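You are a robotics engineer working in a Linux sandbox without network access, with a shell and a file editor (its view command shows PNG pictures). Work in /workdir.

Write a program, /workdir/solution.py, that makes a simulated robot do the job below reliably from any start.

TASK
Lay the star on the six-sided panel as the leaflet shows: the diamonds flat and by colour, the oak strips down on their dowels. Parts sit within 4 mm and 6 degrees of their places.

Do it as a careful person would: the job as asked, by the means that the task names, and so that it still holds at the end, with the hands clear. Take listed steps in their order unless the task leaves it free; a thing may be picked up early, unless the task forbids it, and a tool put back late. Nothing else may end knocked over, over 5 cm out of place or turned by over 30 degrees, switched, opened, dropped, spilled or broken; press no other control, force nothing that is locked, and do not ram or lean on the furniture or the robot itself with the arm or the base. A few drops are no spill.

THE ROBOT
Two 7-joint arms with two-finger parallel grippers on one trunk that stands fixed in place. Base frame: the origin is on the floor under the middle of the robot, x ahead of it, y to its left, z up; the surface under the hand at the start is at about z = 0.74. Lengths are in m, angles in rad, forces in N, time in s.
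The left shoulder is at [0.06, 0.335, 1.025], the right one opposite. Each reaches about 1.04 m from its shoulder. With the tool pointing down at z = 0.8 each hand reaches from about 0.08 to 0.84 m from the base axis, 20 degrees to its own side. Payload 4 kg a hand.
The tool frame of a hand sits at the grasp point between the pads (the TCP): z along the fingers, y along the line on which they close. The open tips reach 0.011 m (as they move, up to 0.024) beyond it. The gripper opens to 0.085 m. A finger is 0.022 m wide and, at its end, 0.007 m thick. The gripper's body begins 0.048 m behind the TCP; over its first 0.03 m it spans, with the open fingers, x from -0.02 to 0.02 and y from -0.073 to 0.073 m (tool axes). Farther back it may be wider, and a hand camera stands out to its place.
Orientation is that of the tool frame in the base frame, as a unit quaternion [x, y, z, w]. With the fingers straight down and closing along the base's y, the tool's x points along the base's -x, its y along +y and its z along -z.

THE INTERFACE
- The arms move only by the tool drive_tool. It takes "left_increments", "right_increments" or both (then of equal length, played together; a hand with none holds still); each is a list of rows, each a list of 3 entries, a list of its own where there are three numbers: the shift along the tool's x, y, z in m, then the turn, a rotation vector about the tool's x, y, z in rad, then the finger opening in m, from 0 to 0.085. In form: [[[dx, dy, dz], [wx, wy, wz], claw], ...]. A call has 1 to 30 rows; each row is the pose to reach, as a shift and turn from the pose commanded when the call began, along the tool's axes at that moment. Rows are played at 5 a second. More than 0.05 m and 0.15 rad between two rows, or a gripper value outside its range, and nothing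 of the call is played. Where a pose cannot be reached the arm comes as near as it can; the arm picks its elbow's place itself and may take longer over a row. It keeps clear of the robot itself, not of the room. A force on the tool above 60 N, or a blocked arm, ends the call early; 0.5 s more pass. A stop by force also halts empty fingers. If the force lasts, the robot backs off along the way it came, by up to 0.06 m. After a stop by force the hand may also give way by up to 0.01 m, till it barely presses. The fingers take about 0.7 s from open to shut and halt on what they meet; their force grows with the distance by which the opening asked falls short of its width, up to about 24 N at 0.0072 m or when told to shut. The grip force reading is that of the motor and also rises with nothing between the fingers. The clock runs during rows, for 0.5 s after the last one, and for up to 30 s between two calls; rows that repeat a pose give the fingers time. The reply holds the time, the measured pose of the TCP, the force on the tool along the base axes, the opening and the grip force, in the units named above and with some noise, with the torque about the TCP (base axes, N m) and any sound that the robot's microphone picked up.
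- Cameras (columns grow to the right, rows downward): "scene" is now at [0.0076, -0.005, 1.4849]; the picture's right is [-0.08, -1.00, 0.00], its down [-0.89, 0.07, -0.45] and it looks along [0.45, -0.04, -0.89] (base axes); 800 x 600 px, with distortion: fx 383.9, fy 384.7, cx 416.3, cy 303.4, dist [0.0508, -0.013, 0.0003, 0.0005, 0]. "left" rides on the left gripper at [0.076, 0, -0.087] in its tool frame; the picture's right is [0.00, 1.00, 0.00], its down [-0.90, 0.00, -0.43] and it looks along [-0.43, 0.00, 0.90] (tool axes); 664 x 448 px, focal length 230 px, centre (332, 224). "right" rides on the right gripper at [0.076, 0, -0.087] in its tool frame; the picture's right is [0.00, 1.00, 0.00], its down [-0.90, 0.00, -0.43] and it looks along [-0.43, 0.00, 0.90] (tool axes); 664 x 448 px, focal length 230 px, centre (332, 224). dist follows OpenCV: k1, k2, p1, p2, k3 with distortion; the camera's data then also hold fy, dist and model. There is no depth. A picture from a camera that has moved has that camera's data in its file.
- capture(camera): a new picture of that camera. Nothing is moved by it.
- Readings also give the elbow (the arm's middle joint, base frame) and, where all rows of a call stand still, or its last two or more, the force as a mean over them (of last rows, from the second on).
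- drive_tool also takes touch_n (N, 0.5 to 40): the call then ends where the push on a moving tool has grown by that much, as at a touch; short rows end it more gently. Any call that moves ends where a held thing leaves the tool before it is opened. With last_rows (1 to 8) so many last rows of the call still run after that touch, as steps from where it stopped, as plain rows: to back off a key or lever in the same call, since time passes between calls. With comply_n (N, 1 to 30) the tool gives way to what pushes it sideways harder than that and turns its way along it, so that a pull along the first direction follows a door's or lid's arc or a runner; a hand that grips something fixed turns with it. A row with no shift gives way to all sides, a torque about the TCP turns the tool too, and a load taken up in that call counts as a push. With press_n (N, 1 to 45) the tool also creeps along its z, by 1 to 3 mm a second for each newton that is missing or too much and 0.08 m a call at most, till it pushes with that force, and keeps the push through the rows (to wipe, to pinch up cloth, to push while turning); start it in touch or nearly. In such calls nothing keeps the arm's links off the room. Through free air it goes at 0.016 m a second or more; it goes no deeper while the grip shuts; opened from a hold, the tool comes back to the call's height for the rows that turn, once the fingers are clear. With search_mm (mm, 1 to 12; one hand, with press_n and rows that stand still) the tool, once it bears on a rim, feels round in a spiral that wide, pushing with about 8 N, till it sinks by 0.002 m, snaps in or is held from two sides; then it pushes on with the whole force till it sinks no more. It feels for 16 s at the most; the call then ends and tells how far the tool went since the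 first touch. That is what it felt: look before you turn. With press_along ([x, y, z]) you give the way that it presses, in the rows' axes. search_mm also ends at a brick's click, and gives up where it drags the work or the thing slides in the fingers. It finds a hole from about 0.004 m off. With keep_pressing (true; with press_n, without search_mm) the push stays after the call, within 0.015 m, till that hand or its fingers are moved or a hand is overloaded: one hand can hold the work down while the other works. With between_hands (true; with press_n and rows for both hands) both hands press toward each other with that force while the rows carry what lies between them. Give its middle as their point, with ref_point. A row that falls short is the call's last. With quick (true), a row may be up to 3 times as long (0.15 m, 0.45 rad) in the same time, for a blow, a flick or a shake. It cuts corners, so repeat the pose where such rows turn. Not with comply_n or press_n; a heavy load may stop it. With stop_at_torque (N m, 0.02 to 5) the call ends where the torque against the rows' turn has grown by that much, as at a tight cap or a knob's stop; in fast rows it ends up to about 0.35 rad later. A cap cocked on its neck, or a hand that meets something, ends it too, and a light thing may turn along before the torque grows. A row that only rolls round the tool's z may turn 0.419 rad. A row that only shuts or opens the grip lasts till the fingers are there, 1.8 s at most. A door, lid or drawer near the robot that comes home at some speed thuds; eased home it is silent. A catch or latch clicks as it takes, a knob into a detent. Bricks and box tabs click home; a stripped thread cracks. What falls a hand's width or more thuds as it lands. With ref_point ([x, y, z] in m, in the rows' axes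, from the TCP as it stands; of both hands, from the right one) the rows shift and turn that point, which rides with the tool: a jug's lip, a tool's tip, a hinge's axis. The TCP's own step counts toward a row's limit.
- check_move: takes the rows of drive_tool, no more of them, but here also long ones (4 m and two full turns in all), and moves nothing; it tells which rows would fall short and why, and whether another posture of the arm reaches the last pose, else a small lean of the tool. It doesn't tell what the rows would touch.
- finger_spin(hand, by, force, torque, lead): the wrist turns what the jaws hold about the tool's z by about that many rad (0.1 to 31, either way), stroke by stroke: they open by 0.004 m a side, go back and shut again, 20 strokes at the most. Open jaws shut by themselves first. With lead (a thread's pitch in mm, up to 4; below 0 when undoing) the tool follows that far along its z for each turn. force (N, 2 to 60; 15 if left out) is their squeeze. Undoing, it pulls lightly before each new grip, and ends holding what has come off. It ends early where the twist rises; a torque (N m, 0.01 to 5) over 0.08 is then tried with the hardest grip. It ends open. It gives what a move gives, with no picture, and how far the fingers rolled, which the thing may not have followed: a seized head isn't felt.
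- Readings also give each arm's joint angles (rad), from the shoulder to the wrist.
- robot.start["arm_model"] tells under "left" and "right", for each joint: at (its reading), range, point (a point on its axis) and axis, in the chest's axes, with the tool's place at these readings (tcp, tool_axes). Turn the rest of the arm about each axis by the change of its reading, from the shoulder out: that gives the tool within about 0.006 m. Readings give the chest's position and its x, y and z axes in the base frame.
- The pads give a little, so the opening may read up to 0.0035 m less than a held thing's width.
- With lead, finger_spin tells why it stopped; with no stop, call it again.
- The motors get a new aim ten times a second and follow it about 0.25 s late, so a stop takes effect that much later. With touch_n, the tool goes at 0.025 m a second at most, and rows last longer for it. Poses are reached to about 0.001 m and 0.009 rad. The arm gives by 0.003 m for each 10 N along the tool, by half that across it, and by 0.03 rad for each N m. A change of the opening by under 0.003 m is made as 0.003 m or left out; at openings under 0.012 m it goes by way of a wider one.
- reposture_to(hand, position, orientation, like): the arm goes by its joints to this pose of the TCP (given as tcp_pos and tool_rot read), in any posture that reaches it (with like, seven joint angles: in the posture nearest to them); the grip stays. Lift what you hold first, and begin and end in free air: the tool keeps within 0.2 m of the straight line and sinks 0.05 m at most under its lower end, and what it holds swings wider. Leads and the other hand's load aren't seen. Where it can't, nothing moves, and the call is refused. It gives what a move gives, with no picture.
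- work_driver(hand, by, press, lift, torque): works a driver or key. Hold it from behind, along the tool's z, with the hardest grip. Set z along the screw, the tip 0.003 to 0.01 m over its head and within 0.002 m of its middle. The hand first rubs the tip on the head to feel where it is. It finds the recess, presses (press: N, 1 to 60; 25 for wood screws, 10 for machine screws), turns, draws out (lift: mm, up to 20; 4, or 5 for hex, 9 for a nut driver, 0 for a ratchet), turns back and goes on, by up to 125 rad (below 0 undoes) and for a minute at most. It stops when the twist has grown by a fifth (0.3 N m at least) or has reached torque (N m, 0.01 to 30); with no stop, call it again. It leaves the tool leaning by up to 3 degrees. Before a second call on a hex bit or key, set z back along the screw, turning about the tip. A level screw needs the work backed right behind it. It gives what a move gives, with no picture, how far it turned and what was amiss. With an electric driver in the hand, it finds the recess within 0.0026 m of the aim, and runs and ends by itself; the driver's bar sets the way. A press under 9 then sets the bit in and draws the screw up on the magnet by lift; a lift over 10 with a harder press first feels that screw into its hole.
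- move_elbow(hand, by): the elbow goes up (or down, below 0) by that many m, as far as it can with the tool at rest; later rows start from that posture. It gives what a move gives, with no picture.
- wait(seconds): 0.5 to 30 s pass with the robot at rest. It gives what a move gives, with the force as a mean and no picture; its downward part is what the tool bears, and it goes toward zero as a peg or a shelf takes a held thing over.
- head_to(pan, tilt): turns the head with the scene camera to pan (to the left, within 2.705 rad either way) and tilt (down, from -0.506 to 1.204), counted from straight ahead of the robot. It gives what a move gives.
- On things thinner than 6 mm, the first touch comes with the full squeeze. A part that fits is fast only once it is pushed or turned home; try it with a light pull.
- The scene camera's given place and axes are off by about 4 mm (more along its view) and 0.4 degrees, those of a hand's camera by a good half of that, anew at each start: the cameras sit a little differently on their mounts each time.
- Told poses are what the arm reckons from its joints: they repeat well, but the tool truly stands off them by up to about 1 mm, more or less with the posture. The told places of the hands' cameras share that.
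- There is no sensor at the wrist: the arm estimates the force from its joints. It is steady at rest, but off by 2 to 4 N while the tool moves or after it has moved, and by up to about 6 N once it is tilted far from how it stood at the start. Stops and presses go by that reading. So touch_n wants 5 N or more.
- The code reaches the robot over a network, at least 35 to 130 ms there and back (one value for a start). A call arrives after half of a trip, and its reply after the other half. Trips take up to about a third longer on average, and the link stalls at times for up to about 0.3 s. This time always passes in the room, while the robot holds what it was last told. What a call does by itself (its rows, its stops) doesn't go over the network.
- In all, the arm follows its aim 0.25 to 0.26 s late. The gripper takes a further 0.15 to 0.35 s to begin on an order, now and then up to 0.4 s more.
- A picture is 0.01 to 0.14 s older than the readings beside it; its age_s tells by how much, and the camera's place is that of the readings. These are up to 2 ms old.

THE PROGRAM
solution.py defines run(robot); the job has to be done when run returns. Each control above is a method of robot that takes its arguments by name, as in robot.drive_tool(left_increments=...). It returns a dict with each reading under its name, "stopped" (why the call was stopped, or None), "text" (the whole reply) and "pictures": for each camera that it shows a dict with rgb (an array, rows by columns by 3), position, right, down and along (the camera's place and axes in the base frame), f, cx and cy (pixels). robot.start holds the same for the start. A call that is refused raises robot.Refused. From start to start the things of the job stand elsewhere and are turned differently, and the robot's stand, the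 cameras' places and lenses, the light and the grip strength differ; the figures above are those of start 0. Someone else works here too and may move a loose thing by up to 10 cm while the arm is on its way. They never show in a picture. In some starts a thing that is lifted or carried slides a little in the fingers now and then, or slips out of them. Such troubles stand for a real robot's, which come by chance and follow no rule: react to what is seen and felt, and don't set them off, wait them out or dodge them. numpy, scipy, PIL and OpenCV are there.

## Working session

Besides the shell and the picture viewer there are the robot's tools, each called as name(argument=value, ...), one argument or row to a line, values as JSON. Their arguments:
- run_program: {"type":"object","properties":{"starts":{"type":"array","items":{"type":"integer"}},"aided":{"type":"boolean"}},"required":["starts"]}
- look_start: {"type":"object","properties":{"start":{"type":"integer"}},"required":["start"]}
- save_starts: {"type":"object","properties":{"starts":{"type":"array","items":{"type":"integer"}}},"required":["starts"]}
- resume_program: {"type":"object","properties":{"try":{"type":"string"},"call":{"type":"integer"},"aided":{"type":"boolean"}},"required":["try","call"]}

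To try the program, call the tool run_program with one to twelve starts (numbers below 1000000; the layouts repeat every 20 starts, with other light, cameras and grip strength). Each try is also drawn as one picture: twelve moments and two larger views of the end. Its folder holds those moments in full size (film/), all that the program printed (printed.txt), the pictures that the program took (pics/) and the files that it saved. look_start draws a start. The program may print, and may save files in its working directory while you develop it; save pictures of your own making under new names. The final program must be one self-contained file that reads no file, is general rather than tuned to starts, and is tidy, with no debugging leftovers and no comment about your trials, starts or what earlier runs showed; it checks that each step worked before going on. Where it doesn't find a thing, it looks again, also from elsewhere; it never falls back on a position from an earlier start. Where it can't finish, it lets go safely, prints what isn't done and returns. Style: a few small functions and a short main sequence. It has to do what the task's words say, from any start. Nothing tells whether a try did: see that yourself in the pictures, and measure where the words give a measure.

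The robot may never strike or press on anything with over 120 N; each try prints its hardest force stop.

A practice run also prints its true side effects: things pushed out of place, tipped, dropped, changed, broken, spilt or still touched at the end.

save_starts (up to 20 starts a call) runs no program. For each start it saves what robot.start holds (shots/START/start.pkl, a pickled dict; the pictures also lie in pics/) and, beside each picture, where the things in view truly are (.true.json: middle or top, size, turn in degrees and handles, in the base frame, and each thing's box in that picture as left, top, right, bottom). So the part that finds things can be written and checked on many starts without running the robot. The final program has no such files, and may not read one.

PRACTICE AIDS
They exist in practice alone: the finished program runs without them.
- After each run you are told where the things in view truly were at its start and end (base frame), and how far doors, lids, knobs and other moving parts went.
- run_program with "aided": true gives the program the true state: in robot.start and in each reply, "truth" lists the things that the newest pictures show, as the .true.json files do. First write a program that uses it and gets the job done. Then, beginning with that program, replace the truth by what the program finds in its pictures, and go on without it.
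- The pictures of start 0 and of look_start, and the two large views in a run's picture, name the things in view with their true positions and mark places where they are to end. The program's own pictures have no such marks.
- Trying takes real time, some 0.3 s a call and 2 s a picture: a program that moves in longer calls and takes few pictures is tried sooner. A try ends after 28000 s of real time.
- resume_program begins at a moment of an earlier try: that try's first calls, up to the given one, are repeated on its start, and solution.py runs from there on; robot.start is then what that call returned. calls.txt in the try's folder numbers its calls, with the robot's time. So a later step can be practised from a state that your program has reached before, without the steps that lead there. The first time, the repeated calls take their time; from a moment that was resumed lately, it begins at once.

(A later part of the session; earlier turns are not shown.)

View /workdir/pics/ends.png

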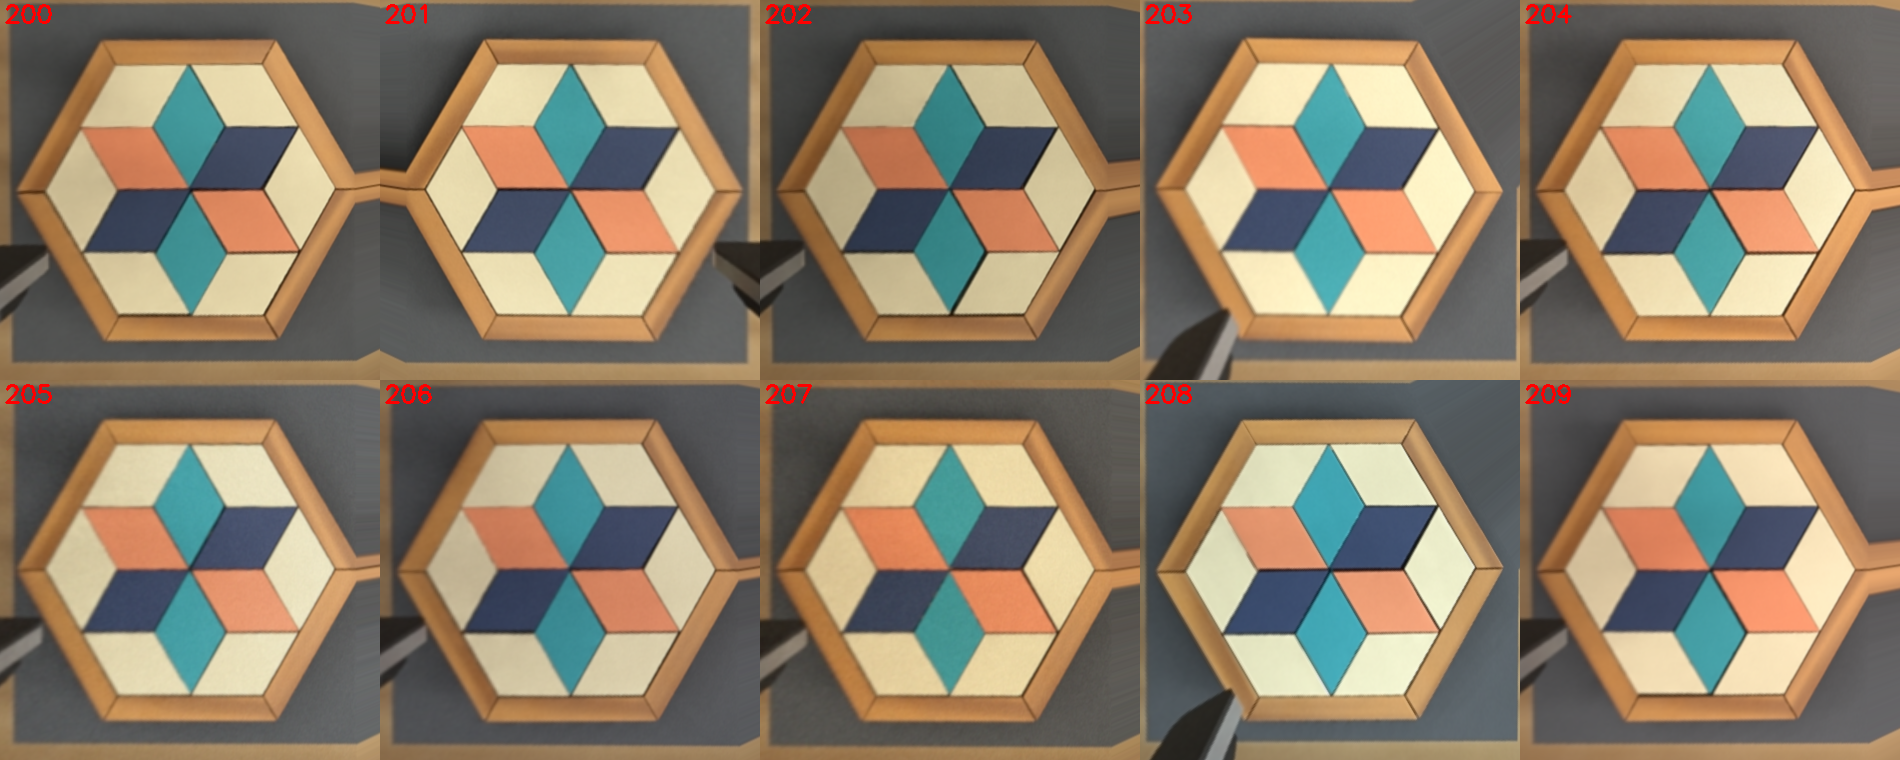

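View /workdir/runs/035_start209/film.png

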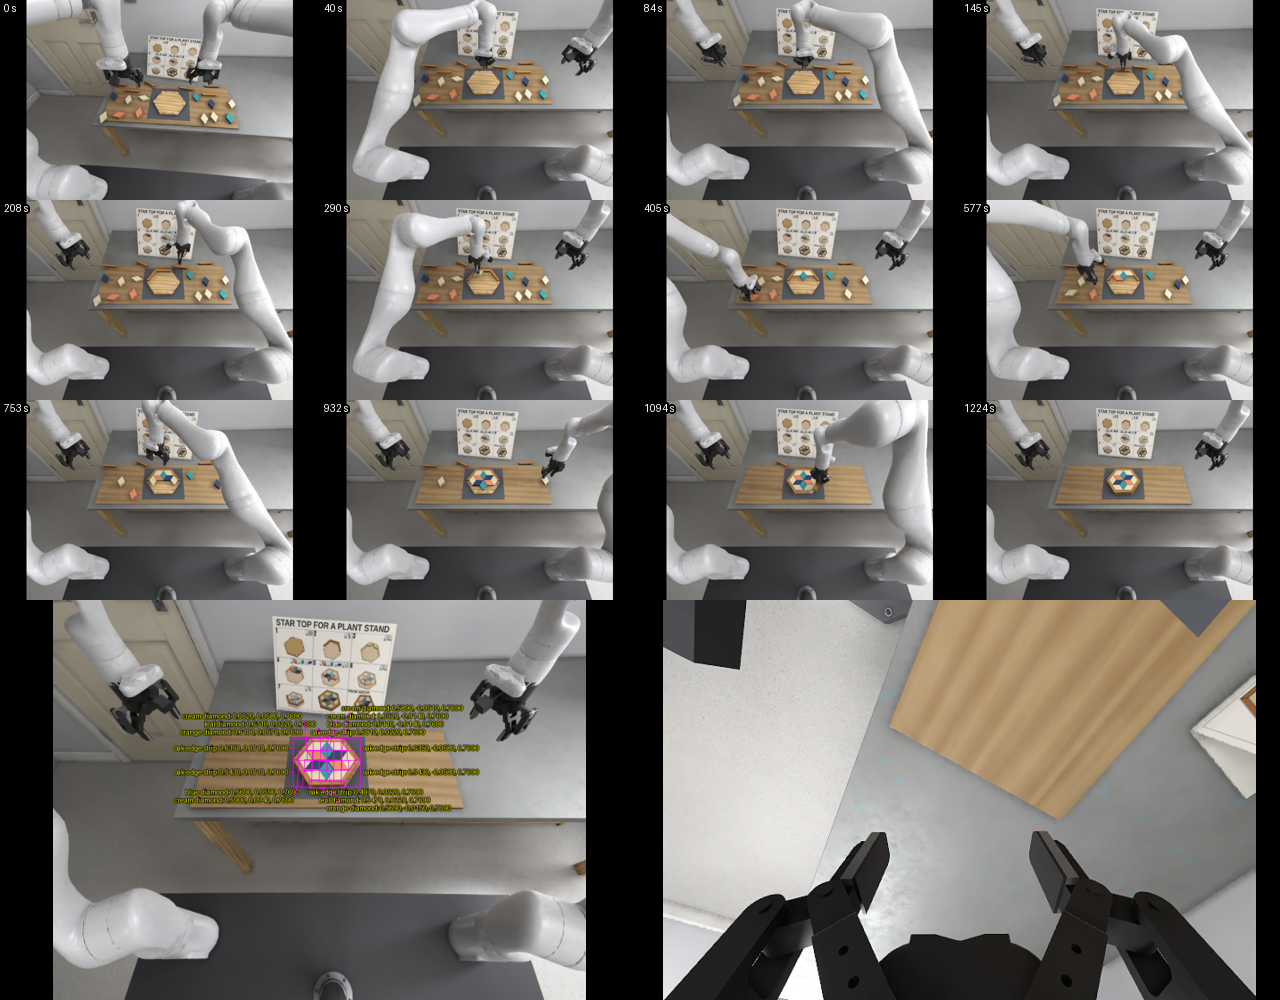

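run_program(
  starts=[210,211,212,213,214,215,216,217,218,219],
  aided=false,
)

```text
start 210: the program ran to its end; ended at 1044 s after 565 calls; force stops 0; side effects: none; picture: runs/036_start210/film.png
truly, at the start (base frame, m): oak edge strip middle [0.643, -0.28, 0.757], turned -113.0 degrees; oak edge strip middle [0.614, 0.055, 0.757], turned -4.0 degrees; oak edge strip middle [0.669, -0.481, 0.754], turned 35.0 degrees; oak edge strip middle [0.66, 0.234, 0.754], turned 106.0 degrees; oak edge strip middle [0.572, -0.413, 0.757], turned -90.0 degrees; oak edge strip middle [0.569, 0.185, 0.757], turned 95.0 degrees; teal diamond middle [0.49, -0.323, 0.757], turned -6.0 degrees; orange diamond middle [0.385, 0.162, 0.757], turned 1.0 degrees; blue diamond middle [0.49, 0.291, 0.757], turned 84.0 degrees; teal diamond middle [0.389, -0.55, 0.757], turned 134.0 degrees; orange diamond middle [0.325, 0.072, 0.757], turned 88.0 degrees; blue diamond middle [0.498, -0.434, 0.757], turned 2.0 degrees; cream diamond middle [0.385, -0.323, 0.757], turned -3.0 degrees; cream diamond middle [0.365, -0.413, 0.757], turned -95.0 degrees; cream diamond middle [0.396, 0.297, 0.757], turned 66.0 degrees; cream diamond middle [0.451, 0.04, 0.757], turned -24.0 degrees
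truly, at the end (base frame, m): oak edge strip middle [0.535, -0.208, 0.769], turned -150.0 degrees; oak edge strip middle [0.397, -0.13, 0.769], turned 90.0 degrees; oak edge strip middle [0.443, -0.209, 0.769], turned 150.0 degrees; oak edge strip middle [0.442, -0.05, 0.769], turned 30.0 degrees; oak edge strip middle [0.58, -0.129, 0.769], turned -90.0 degrees; oak edge strip middle [0.534, -0.049, 0.769], turned -30.0 degrees; teal diamond middle [0.447, -0.129, 0.769], turned 0.0 degrees; orange diamond middle [0.51, -0.093, 0.769], turned 60.0 degrees; blue diamond middle [0.469, -0.094, 0.769], turned 121.0 degrees; teal diamond middle [0.531, -0.129, 0.769], turned -180.0 degrees; orange diamond middle [0.469, -0.165, 0.769], turned 60.0 degrees; blue diamond middle [0.51, -0.164, 0.769], turned -60.0 degrees; cream diamond middle [0.551, -0.165, 0.769], turned 60.0 degrees; cream diamond middle [0.551, -0.092, 0.769], turned -60.0 degrees; cream diamond middle [0.487, -0.057, 0.769], turned 0.0 degrees; cream diamond middle [0.426, -0.093, 0.769], turned 60.0 degrees
Looking again: the part is not where it was
The star is laid.

start 211: the program ran to its end; ended at 1117 s after 569 calls; force stops 0; side effects: none; picture: runs/036_start211/film.png
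truly, at the start (base frame, m): oak edge strip middle [0.617, -0.343, 0.757], turned -90.0 degrees; oak edge strip middle [0.667, 0.036, 0.748], turned 88.0 degrees; oak edge strip middle [0.663, -0.482, 0.755], turned -179.0 degrees; oak edge strip middle [0.617, 0.227, 0.757], turned -90.0 degrees; oak edge strip middle [0.572, -0.413, 0.757], turned -90.0 degrees; oak edge strip middle [0.572, 0.157, 0.757], turned -90.0 degrees; teal diamond middle [0.523, -0.303, 0.757], turned -160.0 degrees; orange diamond middle [0.385, 0.162, 0.757], turned 1.0 degrees; blue diamond middle [0.506, 0.29, 0.757], turned 111.0 degrees; teal diamond middle [0.379, -0.555, 0.757], turned -86.0 degrees; orange diamond middle [0.313, 0.017, 0.755], turned -92.0 degrees; blue diamond middle [0.49, -0.418, 0.757], turned 3.0 degrees; cream diamond middle [0.348, -0.306, 0.757], turned -68.0 degrees; cream diamond middle [0.342, -0.419, 0.757], turned -112.0 degrees; cream diamond middle [0.365, 0.274, 0.757], turned -134.0 degrees; cream diamond middle [0.49, 0.067, 0.757], turned 5.0 degrees
truly, at the end (base frame, m): oak edge strip middle [0.534, -0.207, 0.769], turned -150.0 degrees; oak edge strip middle [0.397, -0.128, 0.769], turned 90.0 degrees; oak edge strip middle [0.443, -0.207, 0.769], turned 150.0 degrees; oak edge strip middle [0.443, -0.048, 0.769], turned 30.0 degrees; oak edge strip middle [0.58, -0.128, 0.769], turned -90.0 degrees; oak edge strip middle [0.534, -0.049, 0.769], turned -30.0 degrees; teal diamond middle [0.448, -0.128, 0.769], turned -180.0 degrees; orange diamond middle [0.51, -0.092, 0.769], turned 61.0 degrees; blue diamond middle [0.51, -0.164, 0.769], turned 120.0 degrees; teal diamond middle [0.531, -0.128, 0.769], turned 0.0 degrees;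 orange diamond middle [0.468, -0.163, 0.769], turned -120.0 degrees; blue diamond middle [0.469, -0.092, 0.769], turned -60.0 degrees; cream diamond middle [0.551, -0.092, 0.769], turned -60.0 degrees; cream diamond middle [0.551, -0.163, 0.769], turned -119.0 degrees; cream diamond middle [0.489, -0.056, 0.769], turned 180.0 degrees; cream diamond middle [0.427, -0.092, 0.769], turned 60.0 degrees
Looking again: the part is not where it was
The star is laid.

start 212: the program ran to its end; ended at 1147 s after 599 calls; force stops 0; side effects: none; picture: runs/036_start212/film.png
truly, at the start (base frame, m): oak edge strip middle [0.709, -0.145, 0.754], turned -100.0 degrees; oak edge strip middle [0.679, 0.196, 0.757], turned -3.0 degrees; oak edge strip middle [0.667, -0.333, 0.757], turned -90.0 degrees; oak edge strip middle [0.692, 0.394, 0.757], turned -57.0 degrees; oak edge strip middle [0.622, -0.263, 0.757], turned -90.0 degrees; oak edge strip middle [0.622, 0.307, 0.757], turned -90.0 degrees; teal diamond middle [0.592, -0.138, 0.757], turned 167.0 degrees; orange diamond middle [0.393, 0.322, 0.757], turned -122.0 degrees; blue diamond middle [0.551, 0.462, 0.755], turned -131.0 degrees; teal diamond middle [0.445, -0.406, 0.757], turned 87.0 degrees; orange diamond middle [0.38, 0.216, 0.757], turned 47.0 degrees; blue diamond middle [0.518, -0.286, 0.757], turned 6.0 degrees; cream diamond middle [0.378, -0.176, 0.757], turned -37.0 degrees; cream diamond middle [0.405, -0.295, 0.757], turned 150.0 degrees; cream diamond middle [0.388, 0.462, 0.754], turned -11.0 degrees; cream diamond middle [0.521, 0.201, 0.757], turned 179.0 degrees
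truly, at the end (base frame, m): oak edge strip middle [0.491, -0.056, 0.769], turned 150.0 degrees; oak edge strip middle [0.492, 0.103, 0.769], turned 29.0 degrees; oak edge strip middle [0.583, -0.056, 0.769], turned -150.0 degrees; oak edge strip middle [0.446, 0.024, 0.769], turned 90.0 degrees; oak edge strip middle [0.629, 0.024, 0.769], turned -90.0 degrees; oak edge strip middle [0.583, 0.103, 0.769], turned -30.0 degrees; teal diamond middle [0.495, 0.024, 0.769], turned 180.0 degrees; orange diamond middle [0.559, 0.06, 0.769], turned -120.0 degrees; blue diamond middle [0.517, 0.06, 0.769], turned -60.0 degrees; teal diamond middle [0.58, 0.025, 0.769], turned 0.0 degrees; orange diamond middle [0.516, -0.013, 0.769], turned 60.0 degrees; blue diamond middle [0.558, -0.01, 0.769], turned -60.0 degrees; cream diamond middle [0.6, -0.012, 0.769], turned -120.0 degrees; cream diamond middle [0.6, 0.06, 0.769], turned 120.0 degrees; cream diamond middle [0.537, 0.095, 0.769], turned 0.0 degrees; cream diamond middle [0.536, -0.049, 0.769], turned 180.0 degrees
The star is laid.

start 213: the program ran to its end; ended at 963 s after 530 calls; force stops 0; side effects: none; picture: runs/036_start213/film.png
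truly, at the start (base frame, m): oak edge strip middle [0.62, -0.269, 0.757], turned -103.0 degrees; oak edge strip middle [0.617, 0.087, 0.757], turned -90.0 degrees; oak edge strip middle [0.617, -0.483, 0.757], turned -90.0 degrees; oak edge strip middle [0.66, 0.307, 0.748], turned 139.0 degrees; oak edge strip middle [0.576, -0.397, 0.757], turned -99.0 degrees; oak edge strip middle [0.572, 0.157, 0.757], turned -90.0 degrees; teal diamond middle [0.49, -0.323, 0.757], turned -6.0 degrees; orange diamond middle [0.358, 0.164, 0.757], turned -134.0 degrees; blue diamond middle [0.532, 0.26, 0.757], turned -7.0 degrees; teal diamond middle [0.357, -0.514, 0.757], turned 146.0 degrees; orange diamond middle [0.346, 0.046, 0.757], turned 0.0 degrees; blue diamond middle [0.493, -0.433, 0.757], turned 32.0 degrees; cream diamond middle [0.332, -0.301, 0.757], turned 139.0 degrees; cream diamond middle [0.385, -0.418, 0.757], turned 4.0 degrees; cream diamond middle [0.343, 0.268, 0.757], turned -150.0 degrees; cream diamond middle [0.49, 0.067, 0.757], turned 5.0 degrees
truly, at the end (base frame, m): oak edge strip middle [0.533, -0.207, 0.769], turned -150.0 degrees; oak edge strip middle [0.396, -0.129, 0.769], turned 90.0 degrees; oak edge strip middle [0.442, -0.207, 0.769], turned 150.0 degrees; oak edge strip middle [0.441, -0.049, 0.769], turned 30.0 degrees; oak edge strip middle [0.579, -0.128, 0.769], turned -90.0 degrees; oak edge strip middle [0.533, -0.049, 0.769], turned -30.0 degrees; teal diamond middle [0.445, -0.128, 0.769], turned 0.0 degrees; orange diamond middle [0.508, -0.092, 0.769], turned -120.0 degrees; blue diamond middle [0.467, -0.092, 0.769], turned -59.0 degrees; teal diamond middle [0.528, -0.128, 0.769], turned -180.0 degrees;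 orange diamond middle [0.467, -0.164, 0.769], turned 60.0 degrees; blue diamond middle [0.508, -0.163, 0.769], turned 120.0 degrees; cream diamond middle [0.55, -0.091, 0.769], turned 120.0 degrees; cream diamond middle [0.549, -0.164, 0.769], turned 60.0 degrees; cream diamond middle [0.487, -0.057, 0.769], turned -180.0 degrees; cream diamond middle [0.426, -0.164, 0.769], turned -60.0 degrees
The star is laid.

start 214: the program ran to its end; ended at 1174 s after 604 calls; force stops 0; side effects: none; picture: runs/036_start214/film.png
truly, at the start (base frame, m): oak edge strip middle [0.753, -0.12, 0.757], turned 132.0 degrees; oak edge strip middle [0.765, 0.261, 0.755], turned -1.0 degrees; oak edge strip middle [0.757, -0.332, 0.755], turned -98.0 degrees; oak edge strip middle [0.738, 0.432, 0.757], turned 170.0 degrees; oak edge strip middle [0.672, -0.263, 0.757], turned -90.0 degrees; oak edge strip middle [0.672, 0.307, 0.757], turned -90.0 degrees; teal diamond middle [0.59, -0.173, 0.757], turned -6.0 degrees; orange diamond middle [0.485, 0.312, 0.757], turned 1.0 degrees; blue diamond middle [0.586, 0.437, 0.757], turned -115.0 degrees; teal diamond middle [0.476, -0.415, 0.756], turned 72.0 degrees; orange diamond middle [0.485, 0.217, 0.757], turned -4.0 degrees; blue diamond middle [0.56, -0.27, 0.757], turned 70.0 degrees; cream diamond middle [0.485, -0.173, 0.757], turned -3.0 degrees; cream diamond middle [0.453, -0.268, 0.757], turned -161.0 degrees; cream diamond middle [0.461, 0.425, 0.757], turned 82.0 degrees; cream diamond middle [0.59, 0.217, 0.757], turned 5.0 degrees
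truly, at the end (base frame, m): oak edge strip middle [0.633, -0.057, 0.769], turned -150.0 degrees; oak edge strip middle [0.542, -0.057, 0.769], turned 150.0 degrees; oak edge strip middle [0.496, 0.023, 0.769], turned 90.0 degrees; oak edge strip middle [0.542, 0.102, 0.769], turned 30.0 degrees; oak edge strip middle [0.679, 0.022, 0.769], turned -90.0 degrees; oak edge strip middle [0.633, 0.101, 0.769], turned -30.0 degrees; teal diamond middle [0.546, 0.022, 0.769], turned 0.0 degrees; orange diamond middle [0.609, 0.058, 0.769], turned 60.0 degrees; blue diamond middle [0.567, 0.058, 0.769], turned -60.0 degrees; teal diamond middle [0.629, 0.023, 0.769], turned 0.0 degrees; orange diamond middle [0.566, -0.013, 0.769], turned 60.0 degrees; blue diamond middle [0.608, -0.013, 0.769], turned 120.0 degrees; cream diamond middle [0.65, -0.014, 0.769], turned 60.0 degrees; cream diamond middle [0.65, 0.059, 0.769], turned 120.0 degrees; cream diamond middle [0.588, 0.094, 0.769], turned 0.0 degrees; cream diamond middle [0.525, -0.013, 0.769], turned -60.0 degrees
Looking again: the fingers missed the part
The star is laid.

start 215: the program ran to its end; ended at 1030 s after 569 calls; force stops 0; side effects: none; picture: runs/036_start215/film.png
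truly, at the start (base frame, m): oak edge strip middle [0.699, -0.085, 0.757], turned 128.0 degrees; oak edge strip middle [0.684, 0.22, 0.757], turned -100.0 degrees; oak edge strip middle [0.667, -0.283, 0.757], turned -90.0 degrees; oak edge strip middle [0.679, 0.473, 0.757], turned 102.0 degrees; oak edge strip middle [0.622, -0.213, 0.757], turned -90.0 degrees; oak edge strip middle [0.622, 0.338, 0.757], turned -89.0 degrees; teal diamond middle [0.54, -0.123, 0.757], turned -6.0 degrees; orange diamond middle [0.435, 0.362, 0.757], turned 1.0 degrees; blue diamond middle [0.555, 0.449, 0.757], turned 7.0 degrees; teal diamond middle [0.424, -0.299, 0.757], turned 146.0 degrees; orange diamond middle [0.408, 0.256, 0.757], turned 179.0 degrees; blue diamond middle [0.54, -0.218, 0.757], turned 3.0 degrees; cream diamond middle [0.402, -0.111, 0.757], turned -142.0 degrees; cream diamond middle [0.435, -0.218, 0.757], turned 4.0 degrees; cream diamond middle [0.41, 0.455, 0.757], turned 10.0 degrees; cream diamond middle [0.54, 0.267, 0.757], turned 5.0 degrees
truly, at the end (base frame, m): oak edge strip middle [0.446, 0.072, 0.769], turned 90.0 degrees; oak edge strip middle [0.492, 0.151, 0.769], turned 30.0 degrees; oak edge strip middle [0.584, -0.007, 0.769], turned -150.0 degrees; oak edge strip middle [0.492, -0.007, 0.769], turned 150.0 degrees; oak edge strip middle [0.63, 0.072, 0.769], turned -90.0 degrees; oak edge strip middle [0.584, 0.151, 0.769], turned -30.0 degrees; teal diamond middle [0.496, 0.072, 0.769], turned 0.0 degrees; orange diamond middle [0.56, 0.108, 0.769], turned 61.0 degrees; blue diamond middle [0.518, 0.108, 0.769], turned -60.0 degrees; teal diamond middle [0.581, 0.072, 0.769], turned 180.0 degrees; orange diamond middle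 [0.518, 0.035, 0.769], turned -120.0 degrees; blue diamond middle [0.56, 0.036, 0.769], turned -60.0 degrees; cream diamond middle [0.538, 0.144, 0.769], turned -179.0 degrees; cream diamond middle [0.601, 0.036, 0.769], turned 61.0 degrees; cream diamond middle [0.601, 0.108, 0.769], turned -60.0 degrees; cream diamond middle [0.476, 0.036, 0.769], turned -60.0 degrees
Looking again: the part could not be made out
Looking again: stopped in row 11 (left hand): the held thing left the tool; the commanded pose is now the measured one
The star is laid.

start 216: the program ran to its end; ended at 1056 s after 565 calls; force stops 0; side effects: none; picture: runs/036_start216/film.png
truly, at the start (base frame, m): oak edge strip middle [0.666, -0.247, 0.748], turned 90.0 degrees; oak edge strip middle [0.617, 0.137, 0.757], turned -90.0 degrees; oak edge strip middle [0.662, -0.435, 0.748], turned -88.0 degrees; oak edge strip middle [0.662, 0.285, 0.755], turned 5.0 degrees; oak edge strip middle [0.572, -0.363, 0.757], turned -90.0 degrees; oak edge strip middle [0.565, 0.24, 0.757], turned 94.0 degrees; teal diamond middle [0.49, -0.273, 0.757], turned -6.0 degrees; orange diamond middle [0.385, 0.212, 0.757], turned 1.0 degrees; blue diamond middle [0.501, 0.361, 0.755], turned 120.0 degrees; teal diamond middle [0.362, -0.488, 0.757], turned -123.0 degrees; orange diamond middle [0.358, 0.12, 0.757], turned 178.0 degrees; blue diamond middle [0.49, -0.368, 0.757], turned 3.0 degrees; cream diamond middle [0.353, -0.261, 0.757], turned 121.0 degrees; cream diamond middle [0.385, -0.368, 0.757], turned 4.0 degrees; cream diamond middle [0.356, 0.296, 0.757], turned 121.0 degrees; cream diamond middle [0.49, 0.117, 0.757], turned 5.0 degrees
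truly, at the end (base frame, m): oak edge strip middle [0.443, -0.156, 0.769], turned 150.0 degrees; oak edge strip middle [0.397, -0.077, 0.769], turned 91.0 degrees; oak edge strip middle [0.535, -0.155, 0.769], turned -150.0 degrees; oak edge strip middle [0.442, 0.003, 0.769], turned 30.0 degrees; oak edge strip middle [0.58, -0.075, 0.769], turned -90.0 degrees; oak edge strip middle [0.534, 0.003, 0.769], turned -30.0 degrees; teal diamond middle [0.447, -0.077, 0.769], turned 0.0 degrees; orange diamond middle [0.51, -0.041, 0.769], turned 60.0 degrees; blue diamond middle [0.51, -0.112, 0.769], turned 121.0 degrees; teal diamond middle [0.531, -0.076, 0.769], turned -179.0 degrees; orange diamond middle [0.469, -0.113, 0.769], turned -119.0 degrees; blue diamond middle [0.468, -0.04, 0.769], turned -60.0 degrees; cream diamond middle [0.551, -0.04, 0.769], turned 120.0 degrees; cream diamond middle [0.552, -0.111, 0.769], turned 61.0 degrees; cream diamond middle [0.489, -0.004, 0.769], turned -180.0 degrees; cream diamond middle [0.427, -0.112, 0.769], turned -59.0 degrees
Looking again: the part is not where it was
The star is laid.

start 217: the program ran to its end; ended at 1175 s after 614 calls; force stops 0; side effects: none; picture: runs/036_start217/film.png
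truly, at the start (base frame, m): oak edge strip middle [0.668, -0.264, 0.757], turned 92.0 degrees; oak edge strip middle [0.722, 0.068, 0.748], turned 93.0 degrees; oak edge strip middle [0.667, -0.433, 0.757], turned -90.0 degrees; oak edge strip middle [0.676, 0.239, 0.757], turned -89.0 degrees; oak edge strip middle [0.622, -0.363, 0.757], turned -90.0 degrees; oak edge strip middle [0.622, 0.207, 0.757], turned -90.0 degrees; teal diamond middle [0.541, -0.257, 0.757], turned 65.0 degrees; orange diamond middle [0.435, 0.212, 0.757], turned 1.0 degrees; blue diamond middle [0.538, 0.293, 0.757], turned -11.0 degrees; teal diamond middle [0.435, -0.463, 0.757], turned 2.0 degrees; orange diamond middle [0.43, 0.14, 0.757], turned -9.0 degrees; blue diamond middle [0.54, -0.368, 0.757], turned 3.0 degrees; cream diamond middle [0.4, -0.259, 0.757], turned -37.0 degrees; cream diamond middle [0.435, -0.368, 0.757], turned 4.0 degrees; cream diamond middle [0.435, 0.307, 0.757], turned -2.0 degrees; cream diamond middle [0.54, 0.117, 0.757], turned 5.0 degrees
truly, at the end (base frame, m): oak edge strip middle [0.584, -0.158, 0.769], turned -150.0 degrees; oak edge strip middle [0.447, -0.078, 0.769], turned 91.0 degrees; oak edge strip middle [0.493, -0.158, 0.769], turned 150.0 degrees; oak edge strip middle [0.493, 0.001, 0.769], turned 30.0 degrees; oak edge strip middle [0.63, -0.079, 0.769], turned -90.0 degrees; oak edge strip middle [0.584, 0.001, 0.769], turned -31.0 degrees; teal diamond middle [0.498, -0.078, 0.769], turned 0.0 degrees; orange diamond middle [0.56, -0.042, 0.769], turned 60.0 degrees; blue diamond middle [0.56, -0.114, 0.769], turned -60.0 degrees; teal diamond middle [0.58, -0.078, 0.769], turned 0.0 degrees; orange diamond middle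 [0.518, -0.115, 0.769], turned 60.0 degrees; blue diamond middle [0.519, -0.042, 0.769], turned -60.0 degrees; cream diamond middle [0.601, -0.043, 0.769], turned -60.0 degrees; cream diamond middle [0.601, -0.114, 0.769], turned 60.0 degrees; cream diamond middle [0.539, -0.006, 0.769], turned 0.0 degrees; cream diamond middle [0.476, -0.043, 0.769], turned 60.0 degrees
Looking again: stopped in row 14 (right hand): the held thing left the tool; the commanded pose is now the measured one
Looking again: the part could not be made out
Looking again: the part is not where it was
Looking again: stopped in row 5 (left hand): the held thing left the tool; the commanded pose is now the measured one
The star is laid.

start 218: the program ran to its end; ended at 1064 s after 569 calls; force stops 0; side effects: none; picture: runs/036_start218/film.png
truly, at the start (base frame, m): oak edge strip middle [0.661, -0.318, 0.755], turned 126.0 degrees; oak edge strip middle [0.632, 0.048, 0.757], turned 89.0 degrees; oak edge strip middle [0.649, -0.467, 0.757], turned -50.0 degrees; oak edge strip middle [0.614, 0.261, 0.757], turned 166.0 degrees; oak edge strip middle [0.572, -0.413, 0.757], turned -90.0 degrees; oak edge strip middle [0.572, 0.157, 0.757], turned -90.0 degrees; teal diamond middle [0.49, -0.323, 0.757], turned -6.0 degrees; orange diamond middle [0.363, 0.161, 0.757], turned 17.0 degrees; blue diamond middle [0.486, 0.273, 0.757], turned -45.0 degrees; teal diamond middle [0.384, -0.555, 0.757], turned -120.0 degrees; orange diamond middle [0.342, 0.03, 0.757], turned 2.0 degrees; blue diamond middle [0.49, -0.418, 0.757], turned 3.0 degrees; cream diamond middle [0.394, -0.315, 0.757], turned -95.0 degrees; cream diamond middle [0.385, -0.418, 0.757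], turned 4.0 degrees; cream diamond middle [0.385, 0.257, 0.757], turned -2.0 degrees; cream diamond middle [0.49, 0.067, 0.757], turned 5.0 degrees
truly, at the end (base frame, m): oak edge strip middle [0.534, -0.208, 0.769], turned -150.0 degrees; oak edge strip middle [0.397, -0.129, 0.769], turned 89.0 degrees; oak edge strip middle [0.442, -0.208, 0.769], turned 150.0 degrees; oak edge strip middle [0.535, -0.05, 0.769], turned -30.0 degrees; oak edge strip middle [0.443, -0.049, 0.769], turned 30.0 degrees; oak edge strip middle [0.58, -0.13, 0.769], turned -90.0 degrees; teal diamond middle [0.447, -0.129, 0.769], turned -1.0 degrees; orange diamond middle [0.51, -0.094, 0.769], turned 60.0 degrees; blue diamond middle [0.509, -0.165, 0.769], turned -60.0 degrees; teal diamond middle [0.531, -0.129, 0.769], turned 180.0 degrees; orange diamond middle [0.468, -0.165, 0.769], turned 60.0 degrees; blue diamond middle [0.468, -0.092, 0.769], turned -60.0 degrees; cream diamond middle [0.551, -0.093, 0.769], turned -60.0 degrees; cream diamond middle [0.551, -0.165, 0.769], turned 60.0 degrees; cream diamond middle [0.49, -0.057, 0.769], turned 0.0 degrees; cream diamond middle [0.426, -0.092, 0.769], turned 60.0 degrees
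Looking again: the part could not be made out
Looking again: the part is not where it was
Looking again: the part is not where it was
The star is laid.

start 219: the program ran to its end; ended at 1027 s after 559 calls; force stops 0; side effects: none; picture: runs/036_start219/film.png
truly, at the start (base frame, m): oak edge strip middle [0.659, -0.12, 0.755], turned -61.0 degrees; oak edge strip middle [0.649, 0.207, 0.757], turned 86.0 degrees; oak edge strip middle [0.617, -0.333, 0.757], turned -90.0 degrees; oak edge strip middle [0.644, 0.415, 0.757], turned -40.0 degrees; oak edge strip middle [0.572, -0.263, 0.757], turned -90.0 degrees; oak edge strip middle [0.572, 0.307, 0.757], turned -90.0 degrees; teal diamond middle [0.508, -0.165, 0.757], turned 65.0 degrees; orange diamond middle [0.385, 0.312, 0.757], turned 1.0 degrees; blue diamond middle [0.487, 0.435, 0.757], turned -126.0 degrees; teal diamond middle [0.37, -0.389, 0.757], turned 152.0 degrees; orange diamond middle [0.351, 0.201, 0.757], turned 102.0 degrees; blue diamond middle [0.49, -0.268, 0.757], turned 3.0 degrees; cream diamond middle [0.375, -0.131, 0.757], turned 0.0 degrees; cream diamond middle [0.366, -0.26, 0.757], turned 7.0 degrees; cream diamond middle [0.37, 0.448, 0.757], turned -15.0 degrees; cream diamond middle [0.44, 0.2, 0.757], turned 118.0 degrees
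truly, at the end (base frame, m): oak edge strip middle [0.442, -0.057, 0.769], turned 150.0 degrees; oak edge strip middle [0.441, 0.102, 0.769], turned 30.0 degrees; oak edge strip middle [0.533, -0.057, 0.769], turned -150.0 degrees; oak edge strip middle [0.395, 0.022, 0.769], turned 90.0 degrees; oak edge strip middle [0.579, 0.022, 0.769], turned -90.0 degrees; oak edge strip middle [0.533, 0.102, 0.769], turned -30.0 degrees; teal diamond middle [0.447, 0.023, 0.769], turned 0.0 degrees; orange diamond middle [0.467, -0.015, 0.769], turned 60.0 degrees; blue diamond middle [0.509, -0.014, 0.769], turned -60.0 degrees; teal diamond middle [0.529, 0.022, 0.769], turned -180.0 degrees; orange diamond middle [0.508, 0.058, 0.769], turned 60.0 degrees; blue diamond middle [0.467, 0.059, 0.769], turned -59.0 degrees; cream diamond middle [0.55, -0.014, 0.769], turned 60.0 degrees; cream diamond middle [0.55, 0.058, 0.769], turned -60.0 degrees; cream diamond middle [0.488, 0.095, 0.769], turned 0.0 degrees; cream diamond middle [0.488, -0.05, 0.769], turned -180.0 degrees
The star is laid.
```

```bash
cd /workdir && cat > ends036.txt <<'EOF'
210 o .535 -.208 -150 o .397 -.13 90 o .443 -.209 150 o .442 -.05 30 o .58 -.129 -90 o .534 -.049 -30 t .447 -.129 0 r .51 -.093 60 b .469 -.094 121 t .531 -.129 -180 r .469 -.165 60 b .51 -.164 -60 c .551 -.165 60 c .551 -.092 -60 c .487 -.057 0 c .426 -.093 60
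211 o .534 -.207 -150 o .397 -.128 90 o .443 -.207 150 o .443 -.048 30 o .58 -.128 -90 o .534 -.049 -30 t .448 -.128 -180 r .51 -.092 61 b .51 -.164 120 t .531 -.128 0 r .468 -.163 -120 b .469 -.092 -60 c .551 -.092 -60 c .551 -.163 -119 c .489 -.056 180 c .427 -.092 60
212 o .491 -.056 150 o .492 .103 29 o .583 -.056 -150 o .446 .024 90 o .629 .024 -90 o .583 .103 -30 t .495 .024 180 r .559 .06 -120 b .517 .06 -60 t .58 .025 0 r .516 -.013 60 b .558 -.01 -60 c .6 -.012 -120 c .6 .06 120 c .537 .095 0 c .536 -.049 180
213 o .533 -.207 -150 o .396 -.129 90 o .442 -.207 150 o .441 -.049 30 o .579 -.128 -90 o .533 -.049 -30 t .445 -.128 0 r .508 -.092 -120 b .467 -.092 -59 t .528 -.128 -180 r .467 -.164 60 b .508 -.163 120 c .55 -.091 120 c .549 -.164 60 c .487 -.057 -180 c .426 -.164 -60
214 o .633 -.057 -150 o .542 -.057 150 o .496 .023 90 o .542 .102 30 o .679 .022 -90 o .633 .101 -30 t .546 .022 0 r .609 .058 60 b .567 .058 -60 t .629 .023 0 r .566 -.013 60 b .608 -.013 120 c .65 -.014 60 c .65 .059 120 c .588 .094 0 c .525 -.013 -60
215 o .446 .072 90 o .492 .151 30 o .584 -.007 -150 o .492 -.007 150 o .63 .072 -90 o .584 .151 -30 t .496 .072 0 r .56 .108 61 b .518 .108 -60 t .581 .072 180 r .518 .035 -120 b .56 .036 -60 c .538 .144 -179 c .601 .036 61 c .601 .108 -60 c .476 .036 -60
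216 o .443 -.156 150 o .397 -.077 91 o .535 -.155 -150 o .442 .003 30 o .58 -.075 -90 o .534 .003 -30 t .447 -.077 0 r .51 -.041 60 b .51 -.112 121 t .531 -.076 -179 r .469 -.113 -119 b .468 -.04 -60 c .551 -.04 120 c .552 -.111 61 c .489 -.004 -180 c .427 -.112 -59
217 o .584 -.158 -150 o .447 -.078 91 o .493 -.158 150 o .493 .001 30 o .63 -.079 -90 o .584 .001 -31 t .498 -.078 0 r .56 -.042 60 b .56 -.114 -60 t .58 -.078 0 r .518 -.115 60 b .519 -.042 -60 c .601 -.043 -60 c .601 -.114 60 c .539 -.006 0 c .476 -.043 60
218 o .534 -.208 -150 o .397 -.129 89 o .442 -.208 150 o .535 -.05 -30 o .443 -.049 30 o .58 -.13 -90 t .447 -.129 -1 r .51 -.094 60 b .509 -.165 -60 t .531 -.129 180 r .468 -.165 60 b .468 -.092 -60 c .551 -.093 -60 c .551 -.165 60 c .49 -.057 0 c .426 -.092 60
219 o .442 -.057 150 o .441 .102 30 o .533 -.057 -150 o .395 .022 90 o .579 .022 -90 o .533 .102 -30 t .447 .023 0 r .467 -.015 60 b .509 -.014 -60 t .529 .022 -180 r .508 .058 60 b .467 .059 -59 c .55 -.014 60 c .55 .058 -60 c .488 .095 0 c .488 -.05 -180
EOF
python3 verify.py 036; cat runs/03[56]_start2*/printed.txt | sed 's/row [0-9]* ([a-z]* hand)/row N/' | sort | uniq -c; grep -l "left the tool" runs/03[56]_start2*/printed.txt; cmp solution.py runs/036_start219/solution.py && echo same; grep -nE "open\(|np\.load|pickle|imread|truth|DBG" solution.py
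```

```text
210 listed: max 1.6 mm 0.6 deg | unlisted: cream 0.6mm z-0.1 +0.0deg fit 0.89; cream 0.2mm z-0.6 -0.3deg fit 0.96
211 listed: max 1.2 mm 1.1 deg | unlisted: cream 0.6mm z-0.2 +0.0deg fit 0.91; cream 1.5mm z-0.4 -0.1deg fit 0.96
212 listed: max 2.3 mm 0.9 deg | unlisted: cream 0.2mm z-0.3 -0.1deg fit 0.88; cream 0.9mm z-0.6 -0.4deg fit 0.91
213 listed: max 1.1 mm 0.8 deg | unlisted: cream 0.8mm z+0.4 -0.0deg fit 0.90; cream 0.9mm z+0.1 -0.5deg fit 0.90
214 listed: max 0.9 mm 0.2 deg | unlisted: cream 0.1mm z+0.1 -0.4deg fit 0.92; cream 0.7mm z+0.2 -0.3deg fit 0.95
215 listed: max 1.5 mm 1.0 deg | unlisted: cream 1.2mm z-0.2 +0.0deg fit 0.93; cream 0.3mm z+0.1 +0.0deg fit 0.95
216 listed: max 1.4 mm 0.6 deg | unlisted: cream 0.8mm z-0.2 +0.6deg fit 0.88; cream 0.8mm z+0.2 -0.7deg fit 0.90
217 listed: max 1.3 mm 1.1 deg | unlisted: cream 0.8mm z-0.4 +0.4deg fit 0.86; cream 0.4mm z-0.3 -0.1deg fit 0.93
218 listed: max 1.1 mm 0.7 deg | unlisted: cream 0.3mm z-0.7 +0.1deg fit 0.88; cream 0.8mm z-0.3 +0.0deg fit 0.94
219 listed: max 1.5 mm 0.9 deg | unlisted: cream 0.6mm z-1.1 +0.2deg fit 0.96; cream 0.6mm z-1.4 +0.5deg fit 0.94
      6 Looking again: stopped in row N: the held thing left the tool; the commanded pose is now the measured one
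      2 Looking again: the fingers missed the part
      6 Looking again: the part could not be made out
      1 Looking again: the part does not sit in the fingers as it should
     10 Looking again: the part is not where it was
     20 The star is laid.
runs/035_start204/printed.txt
runs/035_start209/printed.txt
runs/036_start215/printed.txt
runs/036_start217/printed.txt
same
```

View /workdir/pics/ends.png

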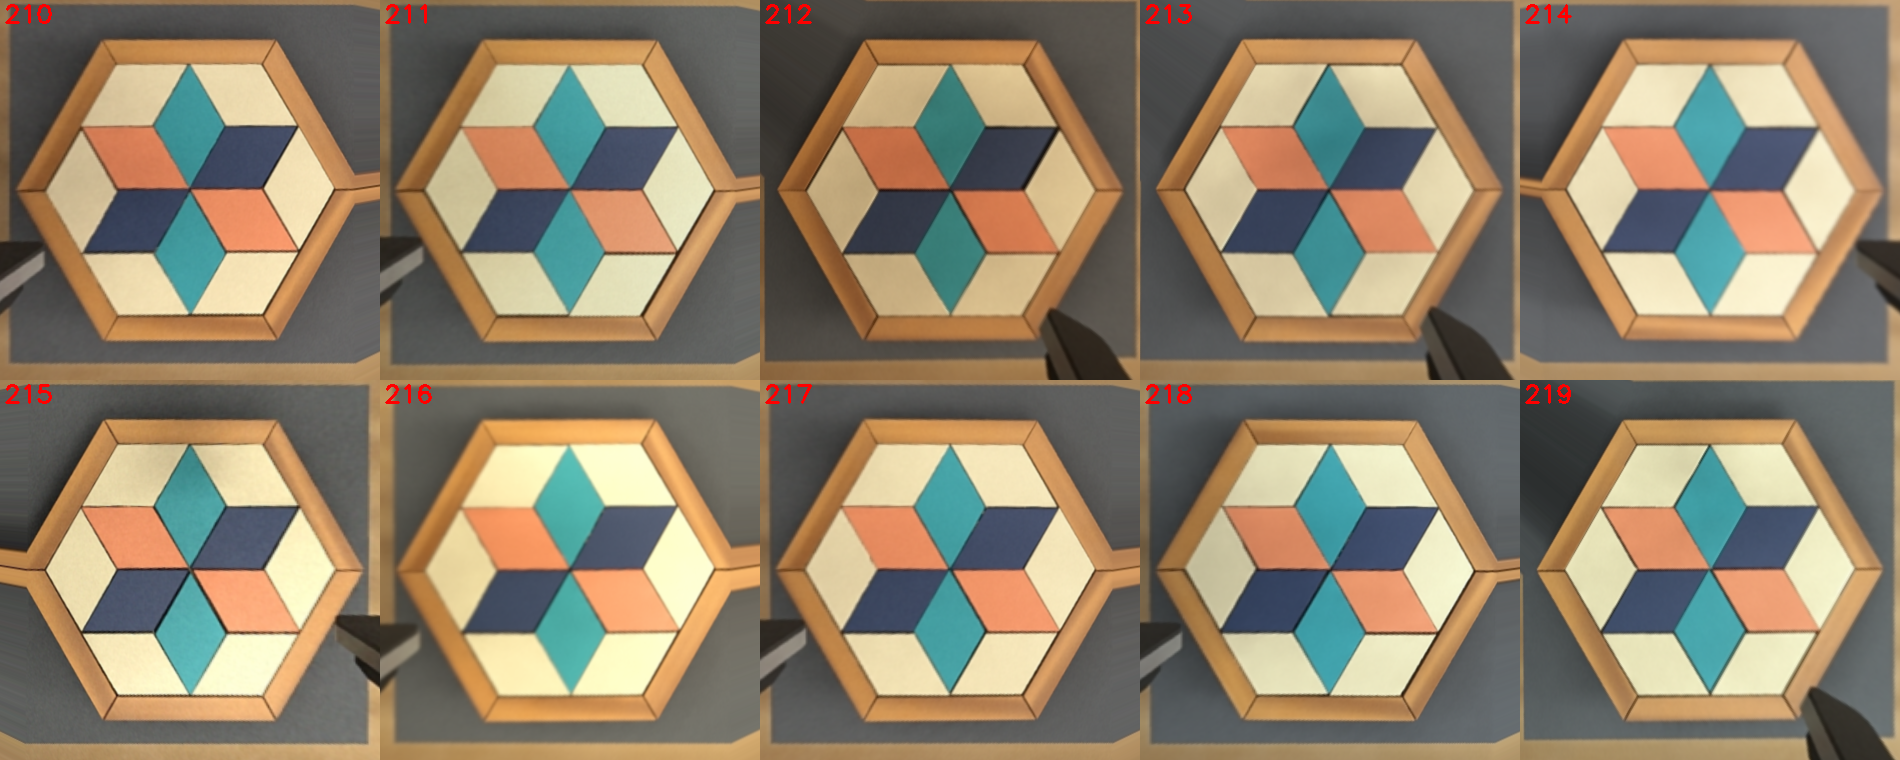

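```bash
cd /workdir && cat sheet.py; head -3 runs/035_start209/calls.txt | cut -c1-300; grep -n -i -E "left the tool|thud|stopped" runs/035_start209/calls.txt | cut -c1-220 | head -70; ls runs/035_start209/pics | head -5; ls runs/035_start209/pics | wc -l
```

```text
import sys,cv2,numpy as np
d=sys.argv[1]; t=[]
for n in sys.argv[2:]:
    im=cv2.imread(f'runs/{d}/pics/{n}.png'); im=cv2.resize(im,(664,448)); cv2.putText(im,n,(5,25),0,0.8,(0,0,255),2); t.append(im)
while len(t)%3: t.append(t[0]*0)
cv2.imwrite('pics/s.png',np.vstack([np.hstack(t[i:i+3]) for i in range(0,len(t),3)]))
1 2.3 s drive_tool
2 5.8 s reposture_to
3 8.5 s drive_tool
000_left.json
000_left.png
000_right.json
000_right.png
000_scene.json
306
```

```bash
cd /workdir && python3 - <<'EOF'
import glob,cv2,numpy as np
fs=sorted(glob.glob('runs/035_start209/pics/*.png'),key=lambda f:int(f.split('/')[-1].split('_')[0]))
fs=[f for f in fs if 'scene' not in f][30:120]
t=[]
for f in fs:
    im=cv2.resize(cv2.imread(f),(200,135),interpolation=cv2.INTER_AREA); cv2.putText(im,f.split('/')[-1][:-4],(3,13),0,0.45,(0,0,255),1); t.append(im)
cv2.imwrite('pics/s209.png',np.vstack([np.hstack(t[i:i+10]) for i in range(0,90,10)]))
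EOF
```

```text
(no output)
```

View /workdir/pics/s209.png

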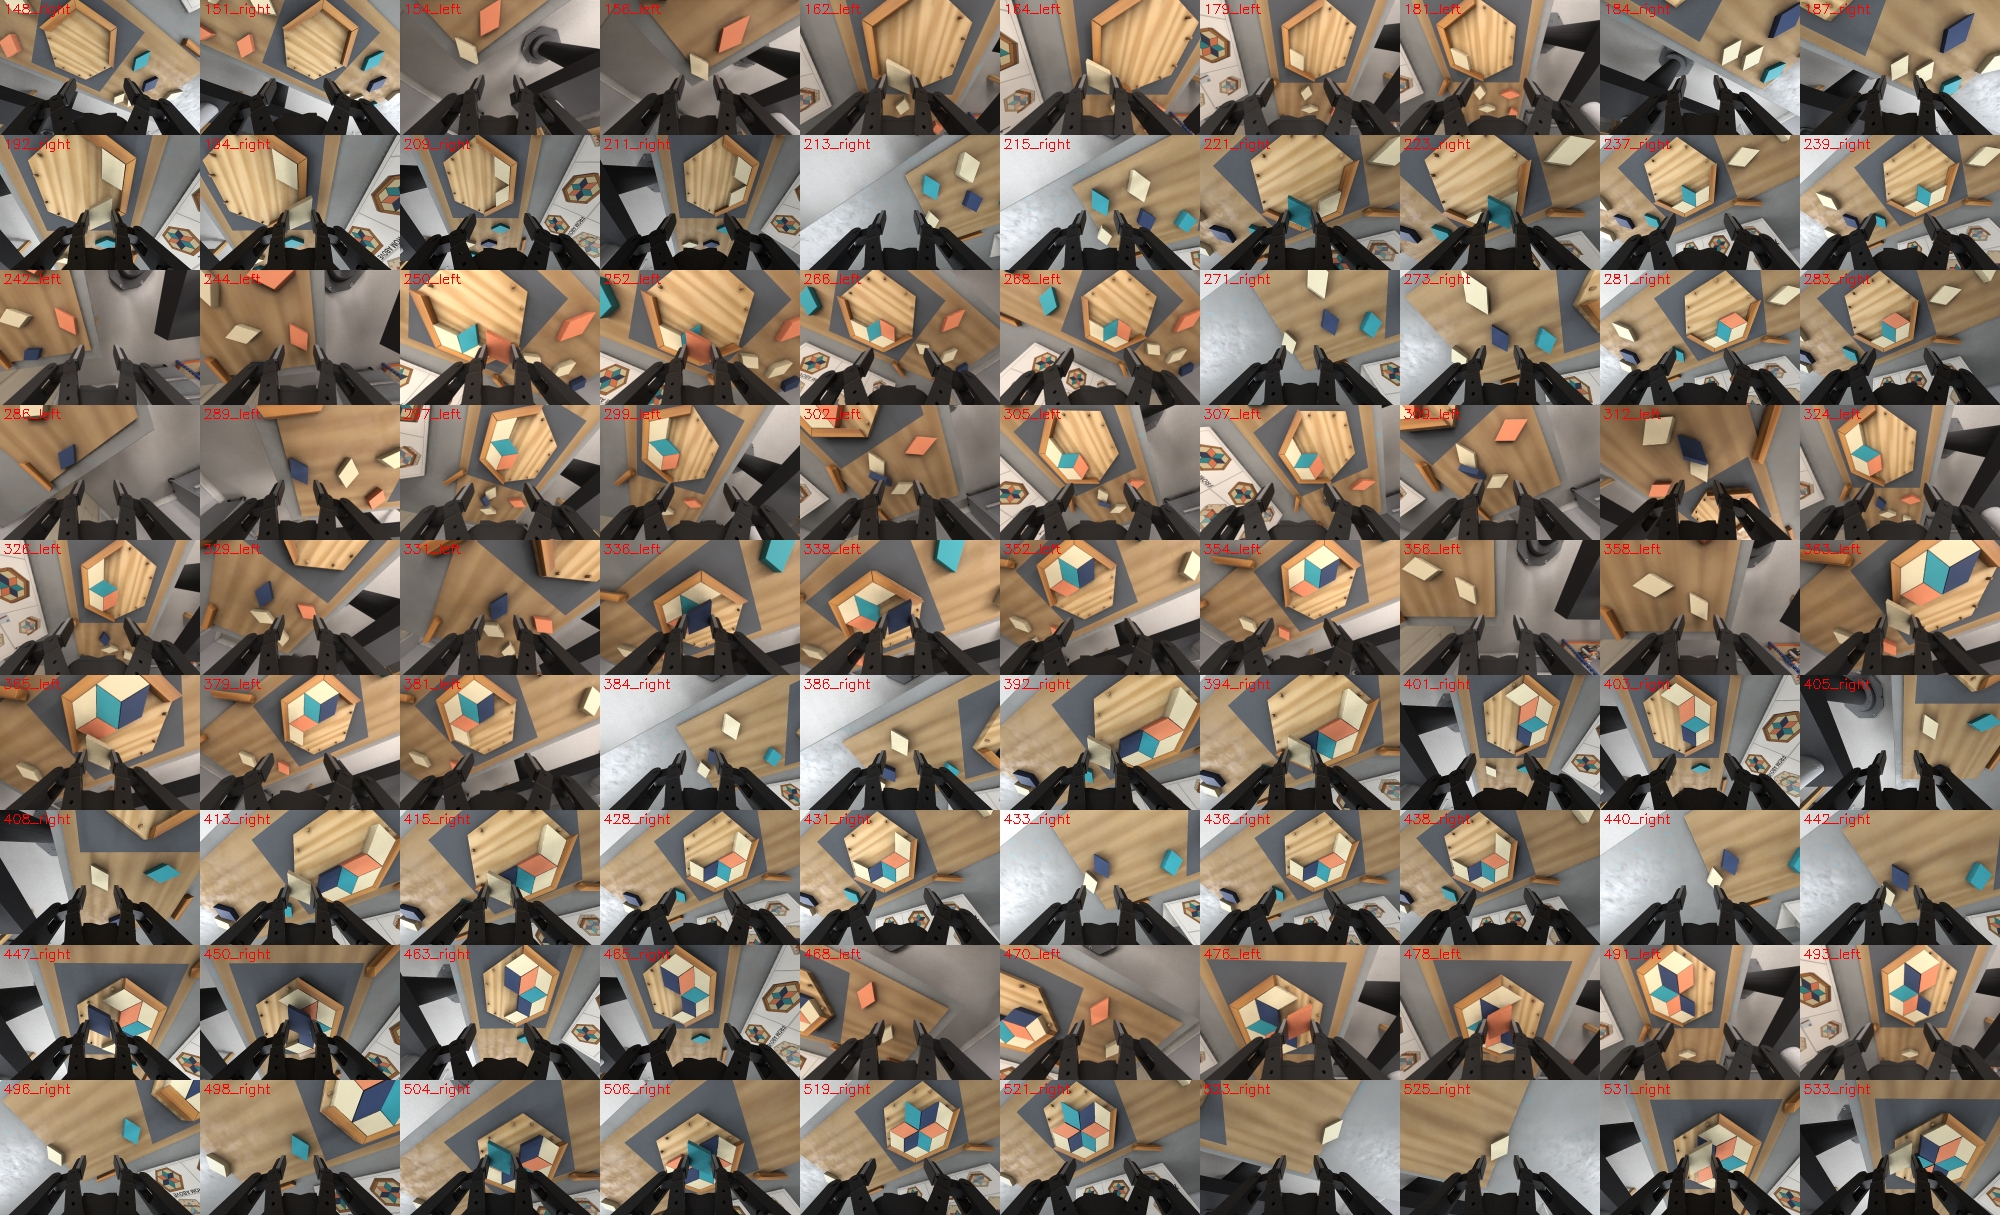

